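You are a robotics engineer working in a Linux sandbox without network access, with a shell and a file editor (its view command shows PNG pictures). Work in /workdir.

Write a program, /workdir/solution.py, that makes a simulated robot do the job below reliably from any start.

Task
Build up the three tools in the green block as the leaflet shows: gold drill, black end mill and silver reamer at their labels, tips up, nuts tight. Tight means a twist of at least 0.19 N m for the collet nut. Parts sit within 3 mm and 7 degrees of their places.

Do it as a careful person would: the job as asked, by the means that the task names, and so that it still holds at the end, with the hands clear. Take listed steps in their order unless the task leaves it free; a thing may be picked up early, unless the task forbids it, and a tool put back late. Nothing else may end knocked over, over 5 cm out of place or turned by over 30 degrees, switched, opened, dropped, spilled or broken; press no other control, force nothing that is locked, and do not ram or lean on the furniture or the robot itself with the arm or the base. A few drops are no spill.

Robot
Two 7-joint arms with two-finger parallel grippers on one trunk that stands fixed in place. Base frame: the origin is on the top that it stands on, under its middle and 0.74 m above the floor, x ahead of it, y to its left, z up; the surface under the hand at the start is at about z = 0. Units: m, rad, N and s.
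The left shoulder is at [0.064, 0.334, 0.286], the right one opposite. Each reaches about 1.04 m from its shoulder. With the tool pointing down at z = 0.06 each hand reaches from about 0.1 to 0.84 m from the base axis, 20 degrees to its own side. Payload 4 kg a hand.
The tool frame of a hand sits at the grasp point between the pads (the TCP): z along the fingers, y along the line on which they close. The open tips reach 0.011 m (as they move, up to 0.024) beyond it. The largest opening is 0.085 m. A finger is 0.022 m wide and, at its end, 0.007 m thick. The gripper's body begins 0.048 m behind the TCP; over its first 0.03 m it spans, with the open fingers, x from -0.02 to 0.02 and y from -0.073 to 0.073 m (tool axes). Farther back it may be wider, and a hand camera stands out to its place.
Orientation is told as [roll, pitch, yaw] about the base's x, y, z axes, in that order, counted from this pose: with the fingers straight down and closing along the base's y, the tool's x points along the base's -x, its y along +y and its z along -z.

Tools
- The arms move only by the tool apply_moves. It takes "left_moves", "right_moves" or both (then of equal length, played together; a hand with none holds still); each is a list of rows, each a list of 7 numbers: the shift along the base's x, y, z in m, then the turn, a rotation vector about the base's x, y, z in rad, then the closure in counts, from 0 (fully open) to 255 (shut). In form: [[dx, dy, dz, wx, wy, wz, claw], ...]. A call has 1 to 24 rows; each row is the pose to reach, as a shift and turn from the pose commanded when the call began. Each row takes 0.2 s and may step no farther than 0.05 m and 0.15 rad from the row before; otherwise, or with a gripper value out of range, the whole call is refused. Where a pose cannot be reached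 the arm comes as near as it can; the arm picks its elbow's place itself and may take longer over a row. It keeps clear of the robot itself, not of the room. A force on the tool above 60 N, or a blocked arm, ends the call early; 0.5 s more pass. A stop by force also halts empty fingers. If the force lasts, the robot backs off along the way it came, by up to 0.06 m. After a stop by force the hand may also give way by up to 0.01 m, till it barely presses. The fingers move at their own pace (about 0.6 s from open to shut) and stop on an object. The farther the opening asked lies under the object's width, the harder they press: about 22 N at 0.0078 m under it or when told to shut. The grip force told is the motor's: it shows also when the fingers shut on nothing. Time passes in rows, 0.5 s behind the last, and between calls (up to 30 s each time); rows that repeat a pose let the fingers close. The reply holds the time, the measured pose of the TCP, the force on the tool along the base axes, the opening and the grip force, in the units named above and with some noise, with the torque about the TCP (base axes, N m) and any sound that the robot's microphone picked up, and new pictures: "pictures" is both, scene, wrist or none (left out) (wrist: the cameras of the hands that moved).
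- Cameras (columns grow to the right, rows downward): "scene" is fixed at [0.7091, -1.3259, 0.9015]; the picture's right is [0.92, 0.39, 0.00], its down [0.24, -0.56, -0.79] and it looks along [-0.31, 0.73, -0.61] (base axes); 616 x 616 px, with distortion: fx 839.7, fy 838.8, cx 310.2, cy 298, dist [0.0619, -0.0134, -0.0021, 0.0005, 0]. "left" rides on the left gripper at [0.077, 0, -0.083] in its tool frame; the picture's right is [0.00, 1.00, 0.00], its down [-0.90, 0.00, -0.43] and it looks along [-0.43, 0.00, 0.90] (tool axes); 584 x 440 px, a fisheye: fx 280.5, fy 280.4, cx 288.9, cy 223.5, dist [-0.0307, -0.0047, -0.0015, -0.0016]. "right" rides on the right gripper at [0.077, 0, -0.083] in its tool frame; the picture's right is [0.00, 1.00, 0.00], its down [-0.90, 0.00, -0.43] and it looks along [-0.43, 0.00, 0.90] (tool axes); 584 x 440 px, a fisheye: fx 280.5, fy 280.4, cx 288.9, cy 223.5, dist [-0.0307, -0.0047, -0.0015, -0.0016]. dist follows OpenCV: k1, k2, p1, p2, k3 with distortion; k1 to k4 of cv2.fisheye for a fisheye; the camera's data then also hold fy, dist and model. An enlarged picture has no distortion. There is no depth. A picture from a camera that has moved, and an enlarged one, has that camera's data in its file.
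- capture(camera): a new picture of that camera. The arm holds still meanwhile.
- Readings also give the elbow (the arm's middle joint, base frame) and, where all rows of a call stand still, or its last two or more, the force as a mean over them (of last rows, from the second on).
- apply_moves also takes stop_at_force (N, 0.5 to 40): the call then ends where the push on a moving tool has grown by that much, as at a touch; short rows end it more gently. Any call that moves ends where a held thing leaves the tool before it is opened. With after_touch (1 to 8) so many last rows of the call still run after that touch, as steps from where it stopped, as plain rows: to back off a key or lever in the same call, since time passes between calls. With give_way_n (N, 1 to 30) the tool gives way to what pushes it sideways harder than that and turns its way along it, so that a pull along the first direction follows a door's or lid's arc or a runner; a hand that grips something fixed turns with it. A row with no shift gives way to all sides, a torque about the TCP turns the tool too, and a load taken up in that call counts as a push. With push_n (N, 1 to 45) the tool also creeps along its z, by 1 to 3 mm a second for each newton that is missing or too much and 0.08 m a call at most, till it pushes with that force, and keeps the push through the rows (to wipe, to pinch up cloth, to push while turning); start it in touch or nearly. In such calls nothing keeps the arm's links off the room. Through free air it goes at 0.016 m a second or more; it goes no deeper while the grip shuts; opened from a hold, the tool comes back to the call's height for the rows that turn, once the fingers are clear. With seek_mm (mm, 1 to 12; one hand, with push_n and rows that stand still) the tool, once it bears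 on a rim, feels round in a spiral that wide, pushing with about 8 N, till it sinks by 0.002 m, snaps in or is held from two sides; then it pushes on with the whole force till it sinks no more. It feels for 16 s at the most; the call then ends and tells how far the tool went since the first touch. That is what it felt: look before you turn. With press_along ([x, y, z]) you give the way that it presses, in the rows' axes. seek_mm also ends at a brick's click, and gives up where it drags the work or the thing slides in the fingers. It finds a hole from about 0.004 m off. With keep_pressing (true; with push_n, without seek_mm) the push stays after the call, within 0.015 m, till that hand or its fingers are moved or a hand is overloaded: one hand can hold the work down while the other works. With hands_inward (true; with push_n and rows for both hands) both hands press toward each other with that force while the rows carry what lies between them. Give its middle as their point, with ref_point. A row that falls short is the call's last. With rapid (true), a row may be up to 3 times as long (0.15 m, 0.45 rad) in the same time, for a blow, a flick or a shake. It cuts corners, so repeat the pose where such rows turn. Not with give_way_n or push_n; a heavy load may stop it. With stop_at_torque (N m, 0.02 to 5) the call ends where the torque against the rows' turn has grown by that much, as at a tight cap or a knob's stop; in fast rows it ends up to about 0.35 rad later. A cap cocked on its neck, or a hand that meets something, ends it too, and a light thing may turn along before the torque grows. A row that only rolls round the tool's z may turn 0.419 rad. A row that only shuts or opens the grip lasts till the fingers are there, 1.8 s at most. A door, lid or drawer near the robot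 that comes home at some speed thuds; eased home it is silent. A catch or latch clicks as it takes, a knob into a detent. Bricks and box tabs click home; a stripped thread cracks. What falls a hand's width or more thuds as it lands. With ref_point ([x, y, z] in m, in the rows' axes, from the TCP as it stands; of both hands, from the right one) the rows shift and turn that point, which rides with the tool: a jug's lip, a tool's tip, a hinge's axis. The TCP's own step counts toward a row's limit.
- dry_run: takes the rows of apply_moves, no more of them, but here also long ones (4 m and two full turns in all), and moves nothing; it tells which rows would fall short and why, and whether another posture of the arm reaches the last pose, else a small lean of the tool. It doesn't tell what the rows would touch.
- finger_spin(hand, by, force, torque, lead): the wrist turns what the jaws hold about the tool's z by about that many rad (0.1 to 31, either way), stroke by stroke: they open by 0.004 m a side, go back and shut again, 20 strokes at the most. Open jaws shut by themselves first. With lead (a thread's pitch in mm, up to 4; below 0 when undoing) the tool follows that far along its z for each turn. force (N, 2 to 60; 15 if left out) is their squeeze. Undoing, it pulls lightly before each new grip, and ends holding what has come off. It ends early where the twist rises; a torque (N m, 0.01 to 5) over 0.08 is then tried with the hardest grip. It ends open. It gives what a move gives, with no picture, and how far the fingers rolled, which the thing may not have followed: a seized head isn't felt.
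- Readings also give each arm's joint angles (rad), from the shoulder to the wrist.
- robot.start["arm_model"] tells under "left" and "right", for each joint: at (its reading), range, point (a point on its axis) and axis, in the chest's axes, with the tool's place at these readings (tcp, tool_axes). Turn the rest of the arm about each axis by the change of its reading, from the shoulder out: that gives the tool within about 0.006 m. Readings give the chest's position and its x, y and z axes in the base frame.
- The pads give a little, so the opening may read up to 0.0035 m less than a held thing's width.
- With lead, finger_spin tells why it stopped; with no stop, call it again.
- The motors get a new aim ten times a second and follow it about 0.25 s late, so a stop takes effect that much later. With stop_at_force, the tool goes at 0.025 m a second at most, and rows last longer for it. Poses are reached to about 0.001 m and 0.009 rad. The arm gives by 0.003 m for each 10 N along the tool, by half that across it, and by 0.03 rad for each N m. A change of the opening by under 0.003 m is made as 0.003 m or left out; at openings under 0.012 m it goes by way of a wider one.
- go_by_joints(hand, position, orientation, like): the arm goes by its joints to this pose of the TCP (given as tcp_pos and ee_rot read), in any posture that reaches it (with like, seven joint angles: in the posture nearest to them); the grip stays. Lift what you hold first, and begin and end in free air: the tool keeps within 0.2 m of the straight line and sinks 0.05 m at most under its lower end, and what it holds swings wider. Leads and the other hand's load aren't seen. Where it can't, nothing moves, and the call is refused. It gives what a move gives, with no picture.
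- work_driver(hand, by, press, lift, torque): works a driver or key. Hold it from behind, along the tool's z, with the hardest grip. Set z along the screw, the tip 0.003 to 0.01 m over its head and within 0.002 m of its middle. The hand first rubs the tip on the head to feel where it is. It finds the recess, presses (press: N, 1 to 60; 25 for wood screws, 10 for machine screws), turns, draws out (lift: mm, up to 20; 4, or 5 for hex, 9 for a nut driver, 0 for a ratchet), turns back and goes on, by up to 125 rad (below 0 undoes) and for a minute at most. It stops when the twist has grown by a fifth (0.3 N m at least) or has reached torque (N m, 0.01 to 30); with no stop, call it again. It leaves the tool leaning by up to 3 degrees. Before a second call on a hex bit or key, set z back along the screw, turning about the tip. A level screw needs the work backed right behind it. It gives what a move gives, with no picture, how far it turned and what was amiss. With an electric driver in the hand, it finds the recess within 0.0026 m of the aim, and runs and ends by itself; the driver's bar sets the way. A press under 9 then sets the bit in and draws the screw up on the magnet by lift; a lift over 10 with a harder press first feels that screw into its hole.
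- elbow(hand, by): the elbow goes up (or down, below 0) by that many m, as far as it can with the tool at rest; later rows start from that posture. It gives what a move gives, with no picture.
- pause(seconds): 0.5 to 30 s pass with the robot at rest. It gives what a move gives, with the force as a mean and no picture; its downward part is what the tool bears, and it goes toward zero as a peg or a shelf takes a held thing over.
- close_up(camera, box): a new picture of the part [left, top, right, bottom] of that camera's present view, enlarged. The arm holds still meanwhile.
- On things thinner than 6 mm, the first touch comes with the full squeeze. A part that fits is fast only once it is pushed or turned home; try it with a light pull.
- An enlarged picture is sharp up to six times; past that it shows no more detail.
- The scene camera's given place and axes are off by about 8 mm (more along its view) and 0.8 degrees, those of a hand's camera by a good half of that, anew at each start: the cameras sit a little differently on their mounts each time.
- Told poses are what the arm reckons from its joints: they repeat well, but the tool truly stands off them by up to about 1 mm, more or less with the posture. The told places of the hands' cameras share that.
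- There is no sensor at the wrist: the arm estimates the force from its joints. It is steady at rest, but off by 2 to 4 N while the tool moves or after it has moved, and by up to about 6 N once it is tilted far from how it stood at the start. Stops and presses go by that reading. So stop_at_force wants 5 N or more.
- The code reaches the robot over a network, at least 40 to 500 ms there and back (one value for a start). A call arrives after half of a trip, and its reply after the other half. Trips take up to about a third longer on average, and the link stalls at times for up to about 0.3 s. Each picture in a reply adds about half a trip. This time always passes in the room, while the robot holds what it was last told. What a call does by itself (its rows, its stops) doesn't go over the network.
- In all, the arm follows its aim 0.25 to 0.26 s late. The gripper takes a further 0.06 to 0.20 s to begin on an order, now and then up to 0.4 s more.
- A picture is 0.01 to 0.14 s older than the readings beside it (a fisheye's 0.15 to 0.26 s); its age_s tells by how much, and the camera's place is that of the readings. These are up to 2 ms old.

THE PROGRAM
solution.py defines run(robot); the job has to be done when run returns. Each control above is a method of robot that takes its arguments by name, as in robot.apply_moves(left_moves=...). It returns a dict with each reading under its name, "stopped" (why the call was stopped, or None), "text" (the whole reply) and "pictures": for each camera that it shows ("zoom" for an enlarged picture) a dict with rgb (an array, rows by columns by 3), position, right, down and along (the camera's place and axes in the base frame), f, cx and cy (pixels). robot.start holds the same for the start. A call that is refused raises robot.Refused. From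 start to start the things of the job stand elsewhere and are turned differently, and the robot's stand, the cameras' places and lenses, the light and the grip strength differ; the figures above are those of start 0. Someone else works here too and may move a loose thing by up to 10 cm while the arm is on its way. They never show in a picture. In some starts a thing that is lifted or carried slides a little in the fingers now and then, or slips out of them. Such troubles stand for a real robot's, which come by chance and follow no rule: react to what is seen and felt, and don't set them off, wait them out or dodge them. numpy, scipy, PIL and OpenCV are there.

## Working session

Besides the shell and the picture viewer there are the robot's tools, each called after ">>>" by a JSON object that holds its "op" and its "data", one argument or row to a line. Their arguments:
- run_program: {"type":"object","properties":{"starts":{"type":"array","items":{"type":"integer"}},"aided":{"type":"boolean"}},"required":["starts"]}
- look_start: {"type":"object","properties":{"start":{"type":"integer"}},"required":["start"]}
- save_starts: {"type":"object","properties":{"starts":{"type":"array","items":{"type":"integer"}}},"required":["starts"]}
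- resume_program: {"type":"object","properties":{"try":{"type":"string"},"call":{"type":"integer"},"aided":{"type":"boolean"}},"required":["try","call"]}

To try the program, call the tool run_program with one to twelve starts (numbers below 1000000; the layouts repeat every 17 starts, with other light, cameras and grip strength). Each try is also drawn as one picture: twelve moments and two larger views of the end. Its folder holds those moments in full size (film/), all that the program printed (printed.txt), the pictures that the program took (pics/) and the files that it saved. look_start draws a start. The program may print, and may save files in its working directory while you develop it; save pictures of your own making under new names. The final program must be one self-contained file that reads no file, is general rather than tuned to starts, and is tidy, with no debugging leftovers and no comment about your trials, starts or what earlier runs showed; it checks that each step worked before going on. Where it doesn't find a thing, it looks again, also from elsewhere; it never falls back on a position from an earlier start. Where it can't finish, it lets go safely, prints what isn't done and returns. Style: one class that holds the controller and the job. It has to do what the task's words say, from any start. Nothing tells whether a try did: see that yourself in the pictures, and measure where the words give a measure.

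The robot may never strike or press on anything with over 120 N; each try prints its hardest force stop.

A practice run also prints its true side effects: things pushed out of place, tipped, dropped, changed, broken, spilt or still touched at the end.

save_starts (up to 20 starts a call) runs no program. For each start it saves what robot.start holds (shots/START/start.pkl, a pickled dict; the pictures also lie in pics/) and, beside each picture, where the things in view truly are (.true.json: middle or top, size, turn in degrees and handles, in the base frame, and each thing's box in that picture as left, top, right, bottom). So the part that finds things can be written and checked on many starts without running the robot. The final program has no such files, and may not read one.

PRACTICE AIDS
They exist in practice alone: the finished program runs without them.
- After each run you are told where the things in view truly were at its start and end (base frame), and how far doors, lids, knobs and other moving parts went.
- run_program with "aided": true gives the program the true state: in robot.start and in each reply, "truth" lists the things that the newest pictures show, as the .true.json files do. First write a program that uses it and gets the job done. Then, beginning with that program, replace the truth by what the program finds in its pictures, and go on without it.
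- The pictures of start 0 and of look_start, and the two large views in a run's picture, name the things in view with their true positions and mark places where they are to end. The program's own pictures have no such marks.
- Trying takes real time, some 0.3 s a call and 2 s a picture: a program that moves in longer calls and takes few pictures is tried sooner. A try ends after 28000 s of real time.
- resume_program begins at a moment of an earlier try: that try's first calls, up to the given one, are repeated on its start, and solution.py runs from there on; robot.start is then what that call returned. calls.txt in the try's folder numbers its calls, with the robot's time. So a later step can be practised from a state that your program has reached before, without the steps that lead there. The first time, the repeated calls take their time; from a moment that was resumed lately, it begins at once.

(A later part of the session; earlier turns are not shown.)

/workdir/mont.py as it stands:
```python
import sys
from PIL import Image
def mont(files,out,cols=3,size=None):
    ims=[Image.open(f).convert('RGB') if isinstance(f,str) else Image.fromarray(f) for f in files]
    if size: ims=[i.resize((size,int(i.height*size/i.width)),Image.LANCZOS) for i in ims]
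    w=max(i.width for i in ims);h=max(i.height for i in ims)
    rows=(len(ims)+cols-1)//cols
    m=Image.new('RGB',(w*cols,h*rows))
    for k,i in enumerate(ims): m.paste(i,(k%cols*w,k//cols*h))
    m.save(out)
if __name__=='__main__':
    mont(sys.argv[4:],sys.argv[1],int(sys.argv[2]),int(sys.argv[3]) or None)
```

```bash
cd /workdir; ls; ls dev dev/parts runs; cat dev/parts/a_head.py dev/parts/b_geom.py
```

```text
dev
mont.py
pics
runs
shots
show.sh
solution.py
start0
dev:
__pycache__
cal.pkl
common.py
fix.pkl
lib.py
m1.py
m2.py
m3.py
m4.py
meas.py
p1.py
p2.py
p3.py
p4.py
parts
t_motion.py
x0.npy

dev/parts:
a_head.py
b_geom.py
c_vision.py
d_find.py

runs:
002_start0
004_start0
005_start0
006_start0
007_start0
008_start0
009_start0
010_start0
011_start0
012_start0
013_start0
014_start0
015_start0
016_start0
017_start1
017_start16
018_start10
018_start12
018_start13
018_start2
018_start3
018_start4
018_start5
018_start6
018_start7
018_start9
"""Builds up a drill, an end mill and a reamer in the green block: chucks, collets, cutters, nuts."""
from functools import lru_cache
from types import SimpleNamespace

import cv2
import numpy as np
from scipy.optimize import least_squares
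from scipy.spatial.transform import Rotation

UP = np.array([0.0, 0.0, 1.0])

# The robot. A pose is [x, y, z, roll, pitch, yaw], as the robot tells it.
FINGERS_DOWN = np.diag([-1.0, 1.0, -1.0])
UPPER_ARM, FOREARM, WRIST_TO_TCP = 0.421, 0.3145, 0.3095
FULL_OPENING, METRES_PER_COUNT = 0.0853, 0.000336
PAD_HALF_WIDTH, PALM_DEPTH = 0.011, 0.048
CAMERA_PLACE = np.array([0.077, 0.0, -0.083])
CAMERA_SIGHT = np.array([-0.4305, 0.0, 0.9026])

# The block, in its own frame: x along the row of sockets, the labels on the side of -y.
BLOCK_TOP, PLATE_TOP = 0.063, 0.008
SOCKET_PITCH, SOCKET_RADIUS = 0.095, 0.0172

# Outlines of the round things as (height, radius), from the foot up and over the top face.
PROFILES = {
    "chuck": [(0, 0.009), (0.048, 0.0159), (0.048, 0.023), (0.064, 0.023), (0.064, 0.015), (0.084, 0.015),
              (0.084, 0.016), (0.098, 0.016), (0.098, 0.0125)],
    "collet": [(0, 0.009), (0.027, 0.0125), (0.0305, 0.0125), (0.0305, 0.0087), (0.035, 0.0087), (0.035, 0.0055)],
    "nut": [(0, 0.021), (0.022, 0.021), (0.022, 0.0098)],
    "drill": [(0, 0.005), (0.076, 0.005)],
    "mill": [(0, 0.005), (0.070, 0.005)],
    "reamer": [(0, 0.005), (0.080, 0.005)],
}


# ---------------------------------------------------------------- geometry

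def unit(v):
    return v / (np.linalg.norm(v, axis=-1, keepdims=True) + 1e-12)


def wrap(angle, period=2 * np.pi):
    return (angle + period / 2) % period - period / 2


def grid(*values):
    """Every combination of the values, one to a row."""
    return np.stack(np.meshgrid(*values, indexing="ij"), -1).reshape(-1, len(values))


def about_z(angle):
    return Rotation.from_rotvec(np.multiply.outer(angle, UP)).as_matrix()


def tool_axes(poses):
    return Rotation.from_euler("xyz", np.asarray(poses)[..., 3:]).as_matrix() @ FINGERS_DOWN


def poses_holding(point, target, angles):
    """Poses with these [roll, pitch, yaw] that bring a point of the tool frame onto the target."""
    poses = np.concatenate([np.zeros_like(angles), angles], -1)
    poses[..., :3] = target - (tool_axes(poses) @ np.asarray(point)[..., None])[..., 0]
    return poses


def raised(poses, height):
    return poses + np.multiply.outer(height, [0, 0, 1, 0, 0, 0])


def tip_reach(opening):
    """How far the finger tips stand beyond the TCP: the fingers swing on links."""
    return np.sqrt(0.0572 ** 2 - (opening / 2 - 0.005) ** 2) - 0.033


def hand_spheres(opening):
    """Rows of [x, y, z, radius] in the tool frame that fill the gripper, its camera and the wrist."""
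    y, z = opening / 2, tip_reach(opening)
    finger = [(x, y + dy, z - 0.001, 0.001) for x in (-0.010, 0.010) for dy in (0.001, 0.006)]
    finger += [(x, y + 0.004, z - dz, 0.0045) for x in (-0.007, 0, 0.007) for dz in (0.0045, 0.013)]
    finger += [(x, y + 0.007, z - dz, 0.008) for x in (-0.004, 0.004) for dz in (0.023, 0.034)]
    knuckle = np.array([(0, y + 0.014, z - 0.051, 0.018), (0, 0.046 + 0.3 * y, -0.075, 0.019)])
    finger = np.vstack([finger, knuckle, knuckle.mean(0)])
    body = [(0, -0.016, -0.076, 0.028), (0, 0.016, -0.076, 0.028), (-0.038, 0, -0.1, 0.022),
            (0.081, 0, -0.099, 0.022), (0.052, 0, -0.11, 0.02), (0, 0, -0.11, 0.041), (0, 0, -0.14, 0.043)]
    body += [(0.055, side, -0.151, 0.025) for side in (-0.027, 0, 0.027)]
    body += [(0, 0, -back, 0.048) for back in (0.175, 0.21, 0.245, 0.28, 0.315)]
    return np.vstack([finger, finger * [1, -1, 1, 1], body])


def box(centre, axes, size, margin=0.0):
    """Distance function of a box whose edges lie along the columns of axes."""
    def distance(points):
        beyond = np.abs((points - centre) @ axes) - np.asarray(size) / 2
        return np.linalg.norm(np.maximum(beyond, 0), axis=-1) + np.minimum(beyond.max(-1), 0) - margin
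    return distance


def cylinder(start, end, radius):
    """Distance function of a cylinder with flat ends."""
    start, end = np.asarray(start, float), np.asarray(end, float)

    def distance(points):
        offset = points - (start + end) / 2
        along = offset @ unit(end - start)
        out = np.sqrt(np.maximum((offset ** 2).sum(-1) - along ** 2, 0)) - radius
        past = np.abs(along) - np.linalg.norm(end - start) / 2
        return np.hypot(np.maximum(out, 0), np.maximum(past, 0)) + np.minimum(np.maximum(out, past), 0)
    return distance


def arm_posture(shoulder, poses):
    """The arm with its elbow up: the elbow's place, the room left to its joint limits, the last joint's angle."""
    axes = tool_axes(poses)
    pointing = axes[..., 2]
    wrist = poses[..., :3] - WRIST_TO_TCP * pointing
    span = np.linalg.norm(wrist - shoulder, axis=-1)
    line = unit(wrist - shoulder)
    across = unit(np.cross(UP, line))
    cosine = np.clip((UPPER_ARM ** 2 + span ** 2 - FOREARM ** 2) / (2 * UPPER_ARM * span), -1, 1)[..., None]
    elbow = shoulder + UPPER_ARM * (cosine * line + np.sqrt(1 - cosine ** 2) * np.cross(line, across))
    forearm = unit(wrist - elbow)
    hinge = np.cross(forearm, pointing)
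    twist = np.arctan2((hinge * axes[..., 0]).sum(-1), -(hinge * axes[..., 1]).sum(-1))
    room = np.min([span - 0.249, 0.71 - span, 0.1 * ((hinge * across).sum(-1) - 0.08),
                   0.1 * ((forearm * pointing).sum(-1) + 0.33), 0.1 * (2.85 - np.abs(twist))], axis=0)
    return elbow, room, twist
```

```bash
cd /workdir; cat dev/parts/c_vision.py dev/parts/d_find.py
```

```text
# ---------------------------------------------------------------- pictures

def make_view(picture, mount=np.zeros(6), hand=()):
    """A picture with its camera. What the spheres in hand cover is marked as unseen."""
    left, _, right = np.linalg.svd([picture["right"], picture["down"], picture["along"]])
    view = SimpleNamespace(rgb=picture["rgb"], told=(np.array(picture["position"]), left @ right), edges={},
                           focal=np.array([picture["f"], picture.get("fy", picture["f"])]),
                           centre=np.array([picture["cx"], picture["cy"]]),
                           fisheye=picture["dist"] if picture.get("model") == "fisheye" else None)
    set_mount(view, mount)
    view.seen = np.ones(view.rgb.shape[:2], np.float32)
    if view.fisheye is not None:
        rows, columns = np.indices(view.seen.shape)
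        view.seen[np.hypot(columns - view.centre[0], rows - view.centre[1]) > view.focal[0]] = 0
    for *centre, radius in hand:
        if (centre - view.eye) @ view.axes[2] > 1.5 * radius:
            ring = about_z(np.linspace(0, 2 * np.pi, 12))[:, 0] @ frame_along(unit(centre - view.eye)).T
            cv2.fillConvexPoly(view.seen, project(view, centre + (radius + 0.002) * ring).astype(np.int32), 0)
    return view


def set_mount(view, mount):
    """Corrects the told place of a camera by a shift and a turn in its own axes."""
    eye, axes = view.told
    view.eye, view.axes = eye + mount[:3] @ axes, Rotation.from_rotvec(mount[3:]).as_matrix() @ axes


def frame_along(axis, towards=(0.6, 0.8, 1e-3)):
    """Axes, as columns, with z along the axis and x as near to the other direction as can be."""
    y = unit(np.cross(axis, towards) + 1e-9)
    return np.stack([np.cross(y, axis), y, np.broadcast_to(axis, y.shape)], -1)


def project(view, points):
    local = (points - view.eye.astype(points.dtype)) @ view.axes.T.astype(points.dtype)
    if view.fisheye is None:
        scale = 1 / np.maximum(local[..., 2], 1e-3)
    else:
        off_axis = np.hypot(local[..., 0], local[..., 1]) + 1e-9
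        angle = np.minimum(np.arctan2(off_axis, local[..., 2]), 1.4)
        scale = angle * np.polyval(np.array([*view.fisheye[::-1], 1], points.dtype), angle * angle) / off_axis
    return local[..., :2] * scale[..., None] * view.focal.astype(points.dtype) + view.centre.astype(points.dtype)


def read_pixels(image, pixels):
    flat = pixels.reshape(-1, 2).astype(np.float32)
    padded = np.pad(flat, ((0, -len(flat) % 1024), (0, 0))).reshape(-1, 1024, 2)
    values = cv2.remap(image, padded, None, cv2.INTER_LINEAR)
    return values.reshape(-1, *image.shape[2:])[:len(flat)].reshape(pixels.shape[:-1] + image.shape[2:])


def agreement(views, images, points):
    """The mean of the views' images at these points in space, over the views that see them."""
    total = count = 0
    for view, image in zip(views, images):
        pixels = project(view, points)
        seen = read_pixels(view.seen, pixels)
        total, count = total + seen * read_pixels(image, pixels), count + seen
    return total / np.maximum(count, 1)


def colour_lead(view, channel):
    """From 0 to 1: how clearly one of red, green and blue leads the other two."""
    rgb = cv2.GaussianBlur(view.rgb.astype(np.float32), (0, 0), 0.7)
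    lead = (rgb[..., channel] - np.delete(rgb, channel, -1).max(-1)) / (rgb[..., channel] + 10)
    return np.clip(lead / 0.25, 0, 1)


def paleness(view):
    """The logarithm of the picture's whiteness, without its thin dark print."""
    return 2 * np.log(cv2.morphologyEx(view.rgb.min(-1), cv2.MORPH_CLOSE, np.ones((7, 7))) + np.float32(20))


def edge_field(view, blur):
    """Edges as vectors of twice their angle, about 1 long whatever their contrast; blur is in radians."""
    if blur not in view.edges:
        focal = view.focal[0]
        sharp = max(0.7, 0.0006 * focal)
        image = cv2.GaussianBlur(np.log(view.rgb.astype(np.float32) + 20), (0, 0), sharp)
        dx, dy = (cv2.Sobel(image, cv2.CV_32F, i, 1 - i, scale=sharp / 8) for i in (1, 0))
        field = np.stack([(dx * dx - dy * dy).mean(-1), 2 * (dx * dy).mean(-1)], -1)
        strength = (dx * dx + dy * dy).mean(-1)
        reach = 2 * int(2 * sharp) + 1
        field *= (view.seen / (cv2.dilate(strength, np.ones((reach, reach))) + 0.015 ** 2))[..., None]
        view.edges[blur] = cv2.GaussianBlur(field, (0, 0), blur * focal) * np.float32(np.hypot(1, blur * focal / sharp))
    return view.edges[blur]


@lru_cache(maxsize=None)
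def contours(kind, hidden, count):
    """Points and tangents of the edges that show on a thing whose lowest part is hidden,
    for every 4 degrees between its axis and the line of sight, with the camera towards +x."""
    profile = np.array(PROFILES[kind])
    points, tangents = [], []
    for height, radius in profile:
        ring = about_z(np.arange(0, 2 * np.pi, 0.0005 / radius))
        points.append(ring[:, :, 0] * radius + height * UP)
        tangents.append(ring[:, :, 1])
    for low, high in zip(profile, profile[1:]):
        side = np.linspace(low, high, int((high[0] - low[0]) / 0.0005))
        for sign in (-1, 1):
            points.append(np.c_[0 * side[:, 0], sign * side[:, 1], side[:, 0]])
            tangents.append(np.tile(unit(np.array([0, sign * (high[1] - low[1]), high[0] - low[0]])), (len(side), 1)))
    points, tangents = np.vstack(points), np.vstack(tangents)
    table = []
    for angle in np.radians(np.arange(0, 181, 4)):
        sight = np.array([np.sin(angle), 0, np.cos(angle)])
        rays = points + np.geomspace(0.001, 0.08, 24)[:, None, None] * sight
        wall = np.interp(rays[..., 2], *profile.T, left=0, right=0)
        shown = ~(np.hypot(rays[..., 0], rays[..., 1]) < wall - 0.0003).any(0) & (points[:, 2] >= hidden)
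        length = np.cumsum(shown * np.linalg.norm(np.cross(tangents, sight), axis=1) + 1e-9)
        chosen = np.searchsorted(length, (np.arange(count) + 0.5) / count * length[-1])
        table.append([points[chosen], points[chosen] + 0.0005 * tangents[chosen]])
    return np.array(table, np.float32)


def edge_match(view, points, onward, blur):
    """How well the picture's edges run from each point towards its onward neighbour, from -1 to 1."""
    pixels = project(view, points)
    run = project(view, onward) - pixels
    x, y = run[..., 0], run[..., 1]
    field = read_pixels(edge_field(view, blur), pixels)
    return (field[..., 0] * (y * y - x * x) - field[..., 1] * 2 * x * y) / (x * x + y * y + 1e-9)


def outline_match(kind, feet, axes, view, blur, hidden=0.0, count=128):
    """How well a thing's outline lies on the picture's edges, for each of many places and directions."""
    sight = unit(view.eye - feet - axes * PROFILES[kind][-1][0] * 0.7)
    steps = np.rint(np.degrees(np.arccos(np.clip((sight * axes).sum(-1), -1, 1))) / 4).astype(int)
    frames = frame_along(axes, sight).transpose(0, 2, 1).astype(np.float32)
    points = contours(kind, hidden, count)[steps] @ frames[:, None] + feet[:, None, None].astype(np.float32)
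    return edge_match(view, points[:, 0], points[:, 1], blur).mean(-1)


def maximise(score, spread, rounds=6, tries=160):
    """The offset with the best score, by drawing offsets ever closer round the best ones so far."""
    random = np.random.default_rng(0)
    mean, shape = np.zeros(len(spread)), np.diag(spread)
    for _ in range(rounds):
        drawn = np.vstack([mean, mean + random.standard_normal((tries, len(shape))) @ shape])
        best = drawn[np.argsort(-score(drawn))[:tries // 10]]
        mean = best[:4].mean(0)
        shape = np.linalg.qr(np.vstack([(best - mean) / np.sqrt(len(best)), 0.25 * shape]), mode="r")
    return mean


def find_socket(view, centre, yaw, reach):
    """The pixel of a socket's middle, from the green round its steel rim, or None."""
    green = colour_lead(view, 1)
    spokes = about_z(yaw + np.radians(np.r_[40:141:5, 220:321:5]))[:, :, 0]

    def green_at(shifts, radius):
        return read_pixels(green, project(view, centre + np.c_[shifts, 0 * shifts[:, 0]][:, None] + radius * spokes))

    def contrast(shifts, band):
        return (green_at(shifts, SOCKET_RADIUS + band) - green_at(shifts, SOCKET_RADIUS - band)).mean(-1)

    if read_pixels(view.seen, project(view, centre + SOCKET_RADIUS * spokes)).mean() < 0.85:
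        return None
    shifts = grid(*[np.arange(-reach, reach, 0.0008)] * 2)
    shift = shifts[np.argmax(contrast(shifts, 0.001) + contrast(shifts, 0.003) + contrast(shifts, 0.006))]
    shift = shift + maximise(lambda more: contrast(shift + more, 0.0005), [0.0006] * 2, 4, 60)
    return project(view, centre + [*shift, 0]) if contrast(shift[None], 0.001)[0] > 0.3 else None


def fit_panel(views, images, middle, across, along, guesses):
    """[x, y, yaw] and contrast of a rectangular face that is bright in the images, starting from the best guess.
    The face is given by its middle and its two half sides, in the thing's own frame."""
    t = np.linspace(-0.95, 0.95, 10)[:, None]
    sides = [(out, run) for out, run in ((across, along), (along, across)) for out in (out, -np.array(out))]
    border = np.vstack([np.add(middle, out) + t * run for out, run in sides])
    outward = np.vstack([unit(out + 0 * t) for out, _ in sides])

    def contrast(places, band):
        turned = np.stack([border - band * outward, border + band * outward])[:, None] @ about_z(-places[:, 2])
        points, total = (turned + (places * [1, 1, 0])[:, None]).astype(np.float32), 0
        for view, image in zip(views, images):
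            pixels = project(view, points)
            inside, outside = read_pixels(image, pixels)
            total = total + np.clip(inside - outside, -0.7, 0.7) * read_pixels(view.seen, pixels).min(0)
        return total.mean(-1) / len(views)

    place = guesses[np.argmax(contrast(guesses, 0.02))]
    for band in (0.012, 0.004):
        place = place + maximise(lambda more: contrast(place + more, band), [band, band, 8 * band], 4)
    return place, contrast(place[None], 0.008)[0]


# ---------------------------------------------------------------- parts

def length_of(kind):
    return PROFILES[kind][-1][0]


def make_part(kind, foot, axis=UP, hidden=0.0):
    """A round thing; hidden is the length of it that stands in a hole."""
    return SimpleNamespace(kind=kind, foot=np.array(foot, float), axis=np.array(axis, float), hidden=hidden,
                           slot=None, score=0.0)


def middle_of(part):
    return part.foot + part.axis * length_of(part.kind) / 2


def best_views(scores, count):
    """The mean over the best few views, so that a view that is blocked does no harm."""
    return np.sort(scores, axis=0)[-count:].mean(0)


def refine(part, views, shift, turn=(), blurs=(0.003, 0.001), weight=0.0):
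    """Fits a part to the views. The rows of shift (m) and of turn (rad, about its middle) tell which ways,
    and about how far, it may be off; weight holds it back where the pictures tell little."""
    shift, turn = np.reshape(shift, (-1, 3)), np.reshape(turn, (-1, 3))
    middle, half = middle_of(part), length_of(part.kind) / 2

    def placed(offsets):
        axes = Rotation.from_rotvec(offsets[:, len(shift):] @ turn).apply(part.axis)
        return middle + offsets[:, :len(shift)] @ shift - half * axes, axes

    def match(offsets, blur):
        scores = [outline_match(part.kind, *placed(offsets), view, blur, part.hidden) for view in views]
        return best_views(scores, 3) - weight * np.log1p(offsets ** 2).sum(1)

    offset = np.zeros(len(shift) + len(turn))
    for step, blur in enumerate(blurs):
        offset = offset + maximise(lambda more: match(offset + more, blur), np.full(len(offset), 0.3 ** step),
                                   2 + len(offset), 40 * len(offset))
    feet, axes = placed(offset[None])
    fitted = make_part(part.kind, feet[0], axes[0], part.hidden)
    fitted.score = match(offset[None], blurs[-1])[0] + weight * np.log1p(offset ** 2).sum()
    return fitted


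def scan(kind, tilt, height, spots, views, hidden=0.0, keep=8):
    """The best few separate places for a thing at this tilt, with its middle at this height over the spots."""
    turns = np.radians(np.arange(0, 360, 15)) if np.sin(tilt) > 0.1 else [0.0]
    axes = np.repeat(about_z(turns) @ [np.sin(tilt), 0, np.cos(tilt)], len(spots), 0)
    middles = np.tile(spots, (len(turns), 1)) + height * UP
    feet = middles - axes * length_of(kind) / 2
    scores = np.zeros((len(views), len(feet)), np.float32)
    for row, view in zip(scores, views):
        shown = np.flatnonzero(read_pixels(view.seen, project(view, middles)) > 0)
        for chunk in np.array_split(shown, len(shown) // 4000 + 1):
            if len(chunk):
                row[chunk] = outline_match(kind, feet[chunk], axes[chunk], view, 0.004, hidden, 48)
    scores, found = best_views(scores, 3), []
    while len(found) < keep and len(scores) and scores.max() > 0.05:
        best = scores.argmax()
        part = make_part(kind, feet[best], axes[best], hidden)
        found.append(refine(part, views, 0.002 * np.eye(3)[:2], [0.1 * UP] * (len(turns) > 1), (0.002,)))
        scores[np.linalg.norm(middles - middles[best], axis=1) < 0.015] = 0
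    return found
```

```bash
cd /workdir; cat dev/t_motion.py dev/common.py
```

```text
import sys,pickle,time; sys.path.insert(0,'/workdir/dev')
exec(open('/workdir/dev/parts/a_head.py').read()+open('/workdir/dev/parts/b_geom.py').read())
def make_view(P):
    U,_,V=np.linalg.svd(np.array([P['right'],P['down'],P['along']]))
    return SimpleNamespace(rgb=P['rgb'],eye=np.array(P['position']),axes=U@V,f=P['f'],centre=np.array([P['cx'],P['cy']]),fisheye=P['dist'] if P.get('model')=='fisheye' else None)
def project(v,X):
    x=(X-v.eye)@v.axes.T
    if v.fisheye is None: k=1/np.maximum(x[...,2],1e-3)
    else:
        r=np.hypot(x[...,0],x[...,1])+1e-9; t=np.arctan2(r,x[...,2]); k=np.where(t<1.2,t*np.polyval([*v.fisheye[::-1],1],t*t),9)/r
    return (x[...,:2]*k[...,None]*v.f+v.centre).astype(np.float32)
class M:
    def __init__(s,robot):
        s.robot=robot; s.state=dict(robot.start); s.claw=0; s.pics=[]; s.t0=time.time()
        g=grid(np.arange(-.2,.9,.005),np.arange(-.8,.8,.005),[0.055]).reshape(220,320,3); o=[]
        for n,P in robot.start['pictures'].items():
            a=P['rgb'].astype(np.float32); G=(a[...,1]-np.maximum(a[...,0],a[...,2]))/(a[...,1]+10)
            u=project(make_view(P),g); o.append(cv2.remap((G>0.15).astype(np.float32),u,None,cv2.INTER_LINEAR)); s.pics.append(dict(P,tag='start',hand=n,truth=robot.start.get('truth')))
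        m=cv2.morphologyEx((np.max(o,0)>.5).astype(np.uint8),cv2.MORPH_CLOSE,np.ones((3,3))); m=cv2.morphologyEx(m,cv2.MORPH_OPEN,np.ones((2,2)))
        n,lab,st,_=cv2.connectedComponentsWithStats(m); pts=g[lab==1+st[1:,4].argmax()][:,:2]
        c=pts.mean(0); d=np.linalg.eigh(np.cov(pts.T))[1][:,1]
        s.hand='left' if c[1]>0 else 'right'; s.shoulder=np.array([0.06,np.sign(c[1])*0.33,0.286])
        if np.array([-d[1],d[0]])@(c-s.shoulder[:2])<0: d=-d
        s.o=np.r_[c,0]; s.yaw=np.arctan2(d[1],d[0]); s.B=about_z(s.yaw); print('block',c.round(3),np.degrees(s.yaw).round(1))
        other='left' if s.hand=='right' else 'right'; p=np.array(s.state[other+'_tcp_pos']); e=np.array(s.state[other+'_elbow'])
        lean=Rotation.from_euler('x',-0.55).as_matrix()
        s.obst=[lambda X:X[...,2]-0.15, box(s.o+s.B@([0,0.16,0]+lean@[0,0.1,0.15]),s.B@lean,[1.2,.2,.34]),cylinder(p-[0,0,.02],p+[0,0,.36],.11),cylinder(p+[0,0,.31],e,.08),
                cylinder([0,0,0],[-0.15,0,.8],.05),cylinder(s.shoulder*[1,1,0],s.shoulder+[0,0,.05],.06)]
    def call(s,n,**k):
        r=getattr(s.robot,n)(**k); s.state.update(r); s.reply=r; return r
    @property
    def pose(s): return np.r_[s.state[s.hand+'_tcp_pos'],s.state[s.hand+'_ee_rot']]
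    def clearance(s,poses):
        sp=hand_spheres(0.085); X=poses[:,None,:3]+sp[:,:3]@tool_axes(poses).transpose(0,2,1)
        c=np.min([(d(X)-sp[:,3]).min(1) for d in s.obst],0)
        e,room,tw=arm_posture(s.shoulder,poses); up=(e-s.shoulder)[:,None]; t=np.clip(((X-s.shoulder)*up).sum(-1)/UPPER_ARM**2,0,1)
        c=np.minimum(c,(np.linalg.norm(X-s.shoulder-t[...,None]*up,axis=-1)-sp[:,3]-0.058).min(1))
        return np.minimum(c,room),tw
    def leg(s,a,b):
        def polar(p): d=p[:2]-s.shoulder[:2]; return np.r_[np.hypot(*d),np.arctan2(d[1],d[0]),p[2:]]
        A,B=polar(a),polar(b); n=int(np.ceil(max(np.linalg.norm([B[0]-A[0],max(A[0],B[0])*(B[1]-A[1]),B[2]-A[2]])/0.04,np.linalg.norm(B[3:]-A[3:])/0.13,1)))
        P=A+np.arange(1,n+1)[:,None]/n*(B-A); return np.c_[s.shoulder[0]+P[:,0]*np.cos(P[:,1]),s.shoulder[1]+P[:,0]*np.sin(P[:,1]),P[:,2:]]
    def rows(s,path):
        p=s.pose; rv=Rotation.from_matrix(tool_axes(path)@tool_axes(p).T).as_rotvec()
        return [[*map(float,a),*map(float,b),s.claw] for a,b in zip(path[:,:3]-p[:3],rv)]
    def follow(s,path,**k):
        while len(path):
            turn=np.abs(path[:24,5]-path[0,5]); n=int((turn<2.8).sum())
            r=s.call('apply_moves',**{s.hand+'_moves':s.rows(path[:n])},**k); path=path[n:]
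            if r['stopped'] or 'short' in r['text']: print('!!',[l for l in r['text'].split('\n') if 'short' in l or 'stop' in l]); return False
        return True
    def travel(s,goal):
        a=s.pose; best=None
        for k in(-1,0,1):
            b=goal.copy(); b[5]=a[5]+wrap(b[5]-a[5])+2*np.pi*k
            if abs(b[5]-a[5])>7: continue
            for lift in(0,0.06,0.12):
                mid=raised((a+b)/2,lift); mid[3:5]*=(lift==0)
                path=s.leg(a,b) if not lift else np.vstack([s.leg(a,mid),s.leg(mid,b)])
                c,tw=s.clearance(np.vstack([a,path]))
                if c[1:].min()>=min(0,c[0]-0.003) and np.abs(np.diff(tw)).max()<1 and (best is None or len(path)<len(best)): best=path
        if best is None: print('no path'); return False
        for attempt in range(2):
            t=s.robot.dry_run(**{s.hand+'_moves':s.rows(best[::-1][::max(1,-(-len(best)//12))][::-1])})['text']
            if 'every row' in t: return s.follow(np.vstack([best,best[-1]]))
            print('dry:',t[:300]); s.call('elbow',hand=s.hand,by=0.2)
        return False
    def keep(s,P,tag,r): s.pics.append(dict(P,tag=tag,hand=s.hand,pose=s.pose,truth=r.get('truth'))); return make_view(P)
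    def zoom(s,b,tag):
        r=s.robot.close_up(camera=s.hand,box=[int(x) for x in b]); return s.keep(r['pictures']['zoom'],tag,r)
    def survey(s):
        side=np.sign((s.o-s.shoulder)@s.B[:,0]); seen={}
        stations=[(0.42,0.02,70,0),(0.25,-0.12,50,1),(0.1,0.08,130,1),(0.02,-0.02,200,1),(-0.12,0.08,250,1),(-0.28,-0.06,290,0),(-0.33,0.1,220,0)]
        for x,y,rho,blk in stations:
            eye=s.o+s.B@[side*x,y,0.35]; az=np.arctan2(*(eye-s.shoulder)[1::-1])
            G=grid(np.radians(np.arange(-60,61,15)),np.radians([-10,0,10,20,30]),[-.06,-.03,0,.03,.06],[-.06,-.03,0,.03,.06],[0,.04,.08])
            ang=np.c_[0*G[:,0],G[:,1],az+side*np.radians(rho)+G[:,0]]; P=poses_holding(CAMERA_PLACE,eye+G[:,2:],ang)
            cost=np.abs(G[:,0])+np.abs(G[:,1]-(0.2 if blk else 0.35))+8*np.linalg.norm(G[:,2:],axis=1)+100*(s.clearance(P)[0]<0.005); i=cost.argmin()
            ok=s.travel(P[i])
            if not ok: print('fail',x,y)
            r=s.robot.capture(camera=s.hand); v=s.keep(r['pictures'][s.hand],'wide',r)
            def near(X,rad,tag,lim):
                X=np.array(X); d=np.linalg.norm(X-v.eye); u=project(v,X[None])[0]; k=max(49,rad/d*280)
                if d>lim or u[1]>330 or np.linalg.norm(u-v.centre)>215 or u[1]<k*.6: return False
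                lo=np.clip(u-k,0,[584-2*k,440-2*k]); s.zoom([*lo,*(lo+2*k)],tag); return True
            if blk:
                for k in(-1,0,1): near(s.o+s.B@[k*.095,0,.063],.04,'socket',.45)
            for t in r['truth']:
                key=(t['name'],*np.round(t['centre'],2))
                if t['name'] in('collet','collet chuck') or (t['name'] in('reamer','twist drill','end mill') and key not in seen):
                    if seen.get(key,0)<2 and near(t['centre'],.07,t['name'],.43): seen[key]=seen.get(key,0)+1
        s.claw=255; s.follow(np.tile(s.pose,(5,1))); print('grip',s.state[s.hand+'_gripper_force'],'pics',len(s.pics),round(time.time()-s.t0))
def run(robot):
    m=M(robot)
    try: m.survey()
    finally: pickle.dump(m.pics,open('pics.pkl','wb'))
import sys,pickle,time,glob; sys.path.insert(0,'/workdir')
from mont import mont
for f in sorted(glob.glob('/workdir/dev/parts/[a-d]_*.py')): exec(compile(open(f).read(),f,'exec'))
np.set_printoptions(precision=4,suppress=True,linewidth=170)
def load(s):
    return pickle.load(open(glob.glob(f'/workdir/runs/01[78]_start{s}/pics.pkl')[0],'rb'))
def view_of(P,mount=np.zeros(6)):
    hand=()
    if 'pose' in P:
        sp=hand_spheres(0.0853); hand=np.c_[P['pose'][:3]+sp[:,:3]@tool_axes(P['pose']).T,sp[:,3]]
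    v=make_view(P,mount,hand); v.tag=P['tag']; return v
def truths(Ps):
    T={}
    for P in Ps:
        for t in P.get('truth') or []: T[(t['name'],*np.round(t['centre'],2))]=t
    return list(T.values())
STARTS=[1,2,3,4,5,6,7,9,10,12,13,16]
```

```bash
cd /workdir; cat dev/p1.py; echo ------; cat dev/p3.py; echo ------; cat dev/p4.py; echo -----; cat mont.py; ls shots/0 shots/0/pics; cat shots/0/pics/*scene*.true.json | head -c 5000
```

```text
from common import *
def rect(mask,G):
    m=cv2.morphologyEx(mask.astype(np.uint8),cv2.MORPH_OPEN,np.ones((3,3))); n,lab,st,_=cv2.connectedComponentsWithStats(m)
    return cv2.minAreaRect(G[lab==1+st[1:,4].argmax()][:,:2].astype(np.float32))
out={}; ims=[]
for s in STARTS:
    Ps=load(s); W=[view_of(P) for P in Ps if P['tag']=='wide']; t0=time.time()
    G=grid(np.arange(0,.6,.002),np.arange(-.6,.6,.002),[BLOCK_TOP]).reshape(300,600,3)
    A=agreement(W,lambda v:colour_lead(v,1),G); c,sz,a=rect(A>.55,G); a=np.radians(a+90*(sz[0]<sz[1]))
    sh=np.array([.06,.33*np.sign(c[1])]); a+=np.pi*(np.array([-np.sin(a),np.cos(a)])@(c-sh)<0)
    def sockets(x): return np.array([x[0],x[1],BLOCK_TOP])+np.outer([-1,0,1],about_z(x[2])[:,0])*SOCKET_PITCH
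    res=[]
    for V in (W,W+[view_of(P) for P in Ps if P['tag'] in('socket','block')]):
        x=np.r_[c,wrap(a),np.zeros(6)]
        for reach in(0.018,0.004):
            obs=[]
            for v in V:
                set_mount(v,x[3:])
                for k,S in enumerate(sockets(x)):
                    u=find_socket(v,S,x[2],reach)
                    if u is not None: obs.append((v,k,u))
            def err(x):
                S=sockets(x); e=[]
                for v,k,u in obs: set_mount(v,x[3:]); e.append((project(v,S[k])-u)/v.focal*300)
                return np.r_[np.ravel(e),x[3:6]*30,x[6:]*15]
            r=least_squares(err,x,loss='cauchy',f_scale=reach*100,x_scale=.001); x=r.x
        res.append(x); print(s,len(obs),np.round(x[:2],4),round(np.degrees(x[2]),2),(x[3:]*1e3).round(1),'res',np.percentile(abs(r.fun[:-6]),[50,90]).round(2),round(time.time()-t0,1))
    out[s]=x
pickle.dump(out,open('cal.pkl','wb'))
------
from common import *
cal=pickle.load(open('cal.pkl','rb')); out={}
for s in STARTS:
    Ps=load(s); x=cal[s]; W=[view_of(P,x[3:]) for P in Ps if P['tag']=='wide']; T={t['name']:t for t in truths(Ps)}; t0=time.time()
    def around(xs,ys,yaws):
        g=grid(xs,ys,yaws); return np.c_[(g*[1,1,0]@about_z(x[2]).T)[:,:2]+x[:2],g[:,2]+x[2]]
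    blue=[colour_lead(v,2) for v in W]; line=f'{s} '; out[s]={}
    for n in('collet stand','blue holder stand'):
        sz=(0.176,0.204,0.024) if n[0]=='c' else (0.076,0.23,0.056)
        g=around(np.arange(-.6,.65,.02),np.arange(-.3,.3,.02),[0]); g=g[agreement(W,blue,g*[1,1,0]+sz[2]*UP)>.5]
        g=np.vstack([g+[0,0,a] for a in np.radians(np.arange(0,180,15))])
        p,c=fit_panel(W,blue,sz[2]*UP,[sz[0]/2,0,0],[0,sz[1]/2,0],g); t=T.get(n); out[s][n]=p
        if t: line+=f" {((p[:2]-t['centre'][:2])*1e3).round(0)} {wrap(np.degrees(p[2])-t['yaw'],180):.1f} c={c:.2f} |"
    pale=[paleness(v) for v in W]
    for back in (0.125,0.15,0.138):
        p,c=fit_panel(W,pale,[0,back/2,.1325],[.21,0,0],[0,back/2,.1325],around(np.arange(-.3,.3,.03),np.arange(.08,.35,.02),np.radians(np.arange(-20,21,8)))); t=T['leaflet']; out[s]['leaflet']=p
        line+=f" {((np.array(t['centre'][:2])-p[:2])@about_z(p[2])[:2,:2]*1e3).round(0)} {wrap(np.degrees(p[2])-t['yaw'],180):.1f} c={c:.2f} |"
    print(line,round(time.time()-t0,1))
pickle.dump(out,open('fix.pkl','wb'))
------
from common import *
cal=pickle.load(open('cal.pkl','rb')); fix=pickle.load(open('fix.pkl','rb'))
NAME={'chuck':'collet chuck','collet':'collet','nut':'collet nut','drill':'twist drill','mill':'end mill','reamer':'reamer'}
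res={}
for s in [int(a) for a in sys.argv[1:]] or STARTS:
    Ps=load(s); x=cal[s]; W=[view_of(P,x[3:]) for P in Ps if P['tag']=='wide']; T=truths(Ps); t0=time.time(); F=fix[s]
    def inside(G,p,sz,off=0): return (np.abs((G-[p[0],p[1],0])@about_z(p[2])-[0,off,0])[:,:2]<np.array(sz)/2).all(1)
    G=grid(np.arange(-.6,.65,.003),np.arange(-.32,.3,.003),[0])@about_z(x[2]).T+[x[0],x[1],0]
    G=G[~inside(G,F['leaflet'],[.44,.3],.15)&~inside(G,x,[.28,.085])&~inside(G,F['blue holder stand'],[.085,.24])]
    G[inside(G,x,[.29,.122]),2]=.008; st=inside(G,F['collet stand'],[.176,.204]); G[st,2]=.024
    busy=[cv2.GaussianBlur(np.clip(np.linalg.norm(edge_field(v,0.002),axis=-1)*2,0,1),(0,0),4) for v in W]
    e=np.maximum(agreement(W,busy,G+.018*UP),agreement(W,busy,G+.06*UP)); S=G[(e>.3)&~st]; line=f'{s} cells {len(S)}'
    print(line)
    for kind,tilt,h,spots,hid in[('chuck',0,.049,S,0),('collet',0,.0175,S,0),('nut',0,.011,G[st],0),('drill',0,.02,G[st],.018),('chuck',73,.0218,S[::2],0),('chuck',90,.023,S[::2],0),('collet',82,.0112,S[::2],0)]:
        t1=time.time(); C=sorted(scan(kind,np.radians(tilt),h,spots,W,hid,6),key=lambda p:-p.score); o=[]
        for p in C:
            d=[(np.linalg.norm((middle_of(p)-t['centre'])[:2]),t) for t in T if t['name'] not in('leaflet','collet stand','blue holder stand')]; d,t=min(d,key=lambda a:a[0])
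            ok=d<.005 and (t['name']==NAME[kind] or kind=='drill') and abs(t['tilt']-tilt)<5
            o.append(f"{p.score:.2f}"+(f"*{d*1e3:.0f}" if ok else '~' if d<.04 else ''))
        n=sum((t['name']==NAME[kind] or kind=='drill' and t['size'][0]<.011) and abs(t['tilt']-tilt)<5 for t in T)
        print(f'   {kind}{tilt} n={n}',*o,f'[{time.time()-t1:.1f}]',end=' |')
    print()
-----
import sys
from PIL import Image
def mont(files,out,cols=3,size=None):
    ims=[Image.open(f).convert('RGB') if isinstance(f,str) else Image.fromarray(f) for f in files]
    if size: ims=[i.resize((size,int(i.height*size/i.width)),Image.LANCZOS) for i in ims]
    w=max(i.width for i in ims);h=max(i.height for i in ims)
    rows=(len(ims)+cols-1)//cols
    m=Image.new('RGB',(w*cols,h*rows))
    for k,i in enumerate(ims): m.paste(i,(k%cols*w,k//cols*h))
    m.save(out)
if __name__=='__main__':
    mont(sys.argv[4:],sys.argv[1],int(sys.argv[2]),int(sys.argv[3]) or None)
shots/0:
pics
start.pkl

shots/0/pics:
000_left.json
000_left.png
000_left.true.json
000_right.json
000_right.png
000_right.true.json
000_scene.json
000_scene.png
000_scene.true.json
{"time_s": 0.0, "things": [{"name": "collet chuck", "centre": [0.187, 0.009, 0.049], "size": [0.043, 0.046, 0.098], "yaw": -23.0, "tilt": 0, "foot_top_z": [0.0, 0.098], "box": [318, 162, 337, 193]}, {"name": "collet", "centre": [0.22, -0.332, 0.018], "size": [0.025, 0.025, 0.035], "yaw": 100.0, "tilt": 0, "foot_top_z": [0.0, 0.035], "box": [265, 292, 281, 315]}, {"name": "twist drill", "centre": [0.469, -0.522, 0.044], "size": [0.01, 0.01, 0.076], "yaw": -34.0, "tilt": 0, "foot_top_z": [0.006, 0.082], "box": [371, 387, 381, 420]}, {"name": "collet chuck", "centre": [0.318, -0.168, 0.049], "size": [0.043, 0.046, 0.098], "yaw": -52.0, "tilt": 0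, "foot_top_z": [0.0, 0.098], "box": [349, 222, 376, 275]}, {"name": "collet", "centre": [0.626, -0.586, 0.018], "size": [0.025, 0.025, 0.035], "yaw": 29.0, "tilt": 0, "foot_top_z": [0.0, 0.035], "box": [463, 475, 483, 502]}, {"name": "end mill", "centre": [0.508, -0.462, 0.041], "size": [0.01, 0.01, 0.07], "yaw": -34.0, "tilt": 0, "foot_top_z": [0.006, 0.076], "box": [411, 370, 420, 401]}, {"name": "collet chuck", "centre": [0.108, -0.218, 0.049], "size": [0.043, 0.046, 0.098], "yaw": -8.0, "tilt": 0, "foot_top_z": [0.0, 0.098], "box": [230, 211, 256, 263]}, {"name": "collet", "centre": [0.337, -0.529, 0.018], "size": [0.025, 0.025, 0.035], "yaw": -154.0, "tilt": 0, "foot_top_z": [0.0, 0.035], "box": [280, 386, 298, 409]}, {"name": "reamer", "centre": [0.429, -0.582, 0.046], "size": [0.01, 0.01, 0.08], "yaw": -34.0, "tilt": 0, "foot_top_z": [0.006, 0.086], "box": [330, 406, 338, 442]}, {"name": "collet nut", "centre": [0.477, -0.614, 0.035], "size": [0.042, 0.042, 0.022], "yaw": -34.0, "tilt": 0, "foot_top_z": [0.024, 0.046], "box": [343, 444, 375, 478]}, {"name": "collet nut", "centre": [0.517, -0.554, 0.035], "size": [0.042, 0.042, 0.022], "yaw": -34.0, "tilt": 0, "foot_top_z": [0.024, 0.046], "box": [386, 422, 417, 455]}, {"name": "collet nut", "centre": [0.557, -0.494, 0.035], "size": [0.042, 0.042, 0.022], "yaw": -34.0, "tilt": 0, "foot_top_z": [0.024, 0.046], "box": [425, 402, 457, 433]}, {"name": "leaflet", "centre": [0.547, -0.086, 0.133], "size": [0.42, 0.193, 0.265], "yaw": -35.0, "tilt": 0, "foot_top_z": [0.0, 0.265], "box": [384, 86, 632, 362]}, {"name": "collet stand", "centre": [0.469, -0.522, 0.012], "size": [0.176, 0.204, 0.024], "yaw": -34.0, "tilt": 0, "foot_top_z": [0.0, 0.024], "box": [284, 358, 469, 500]}]}
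```

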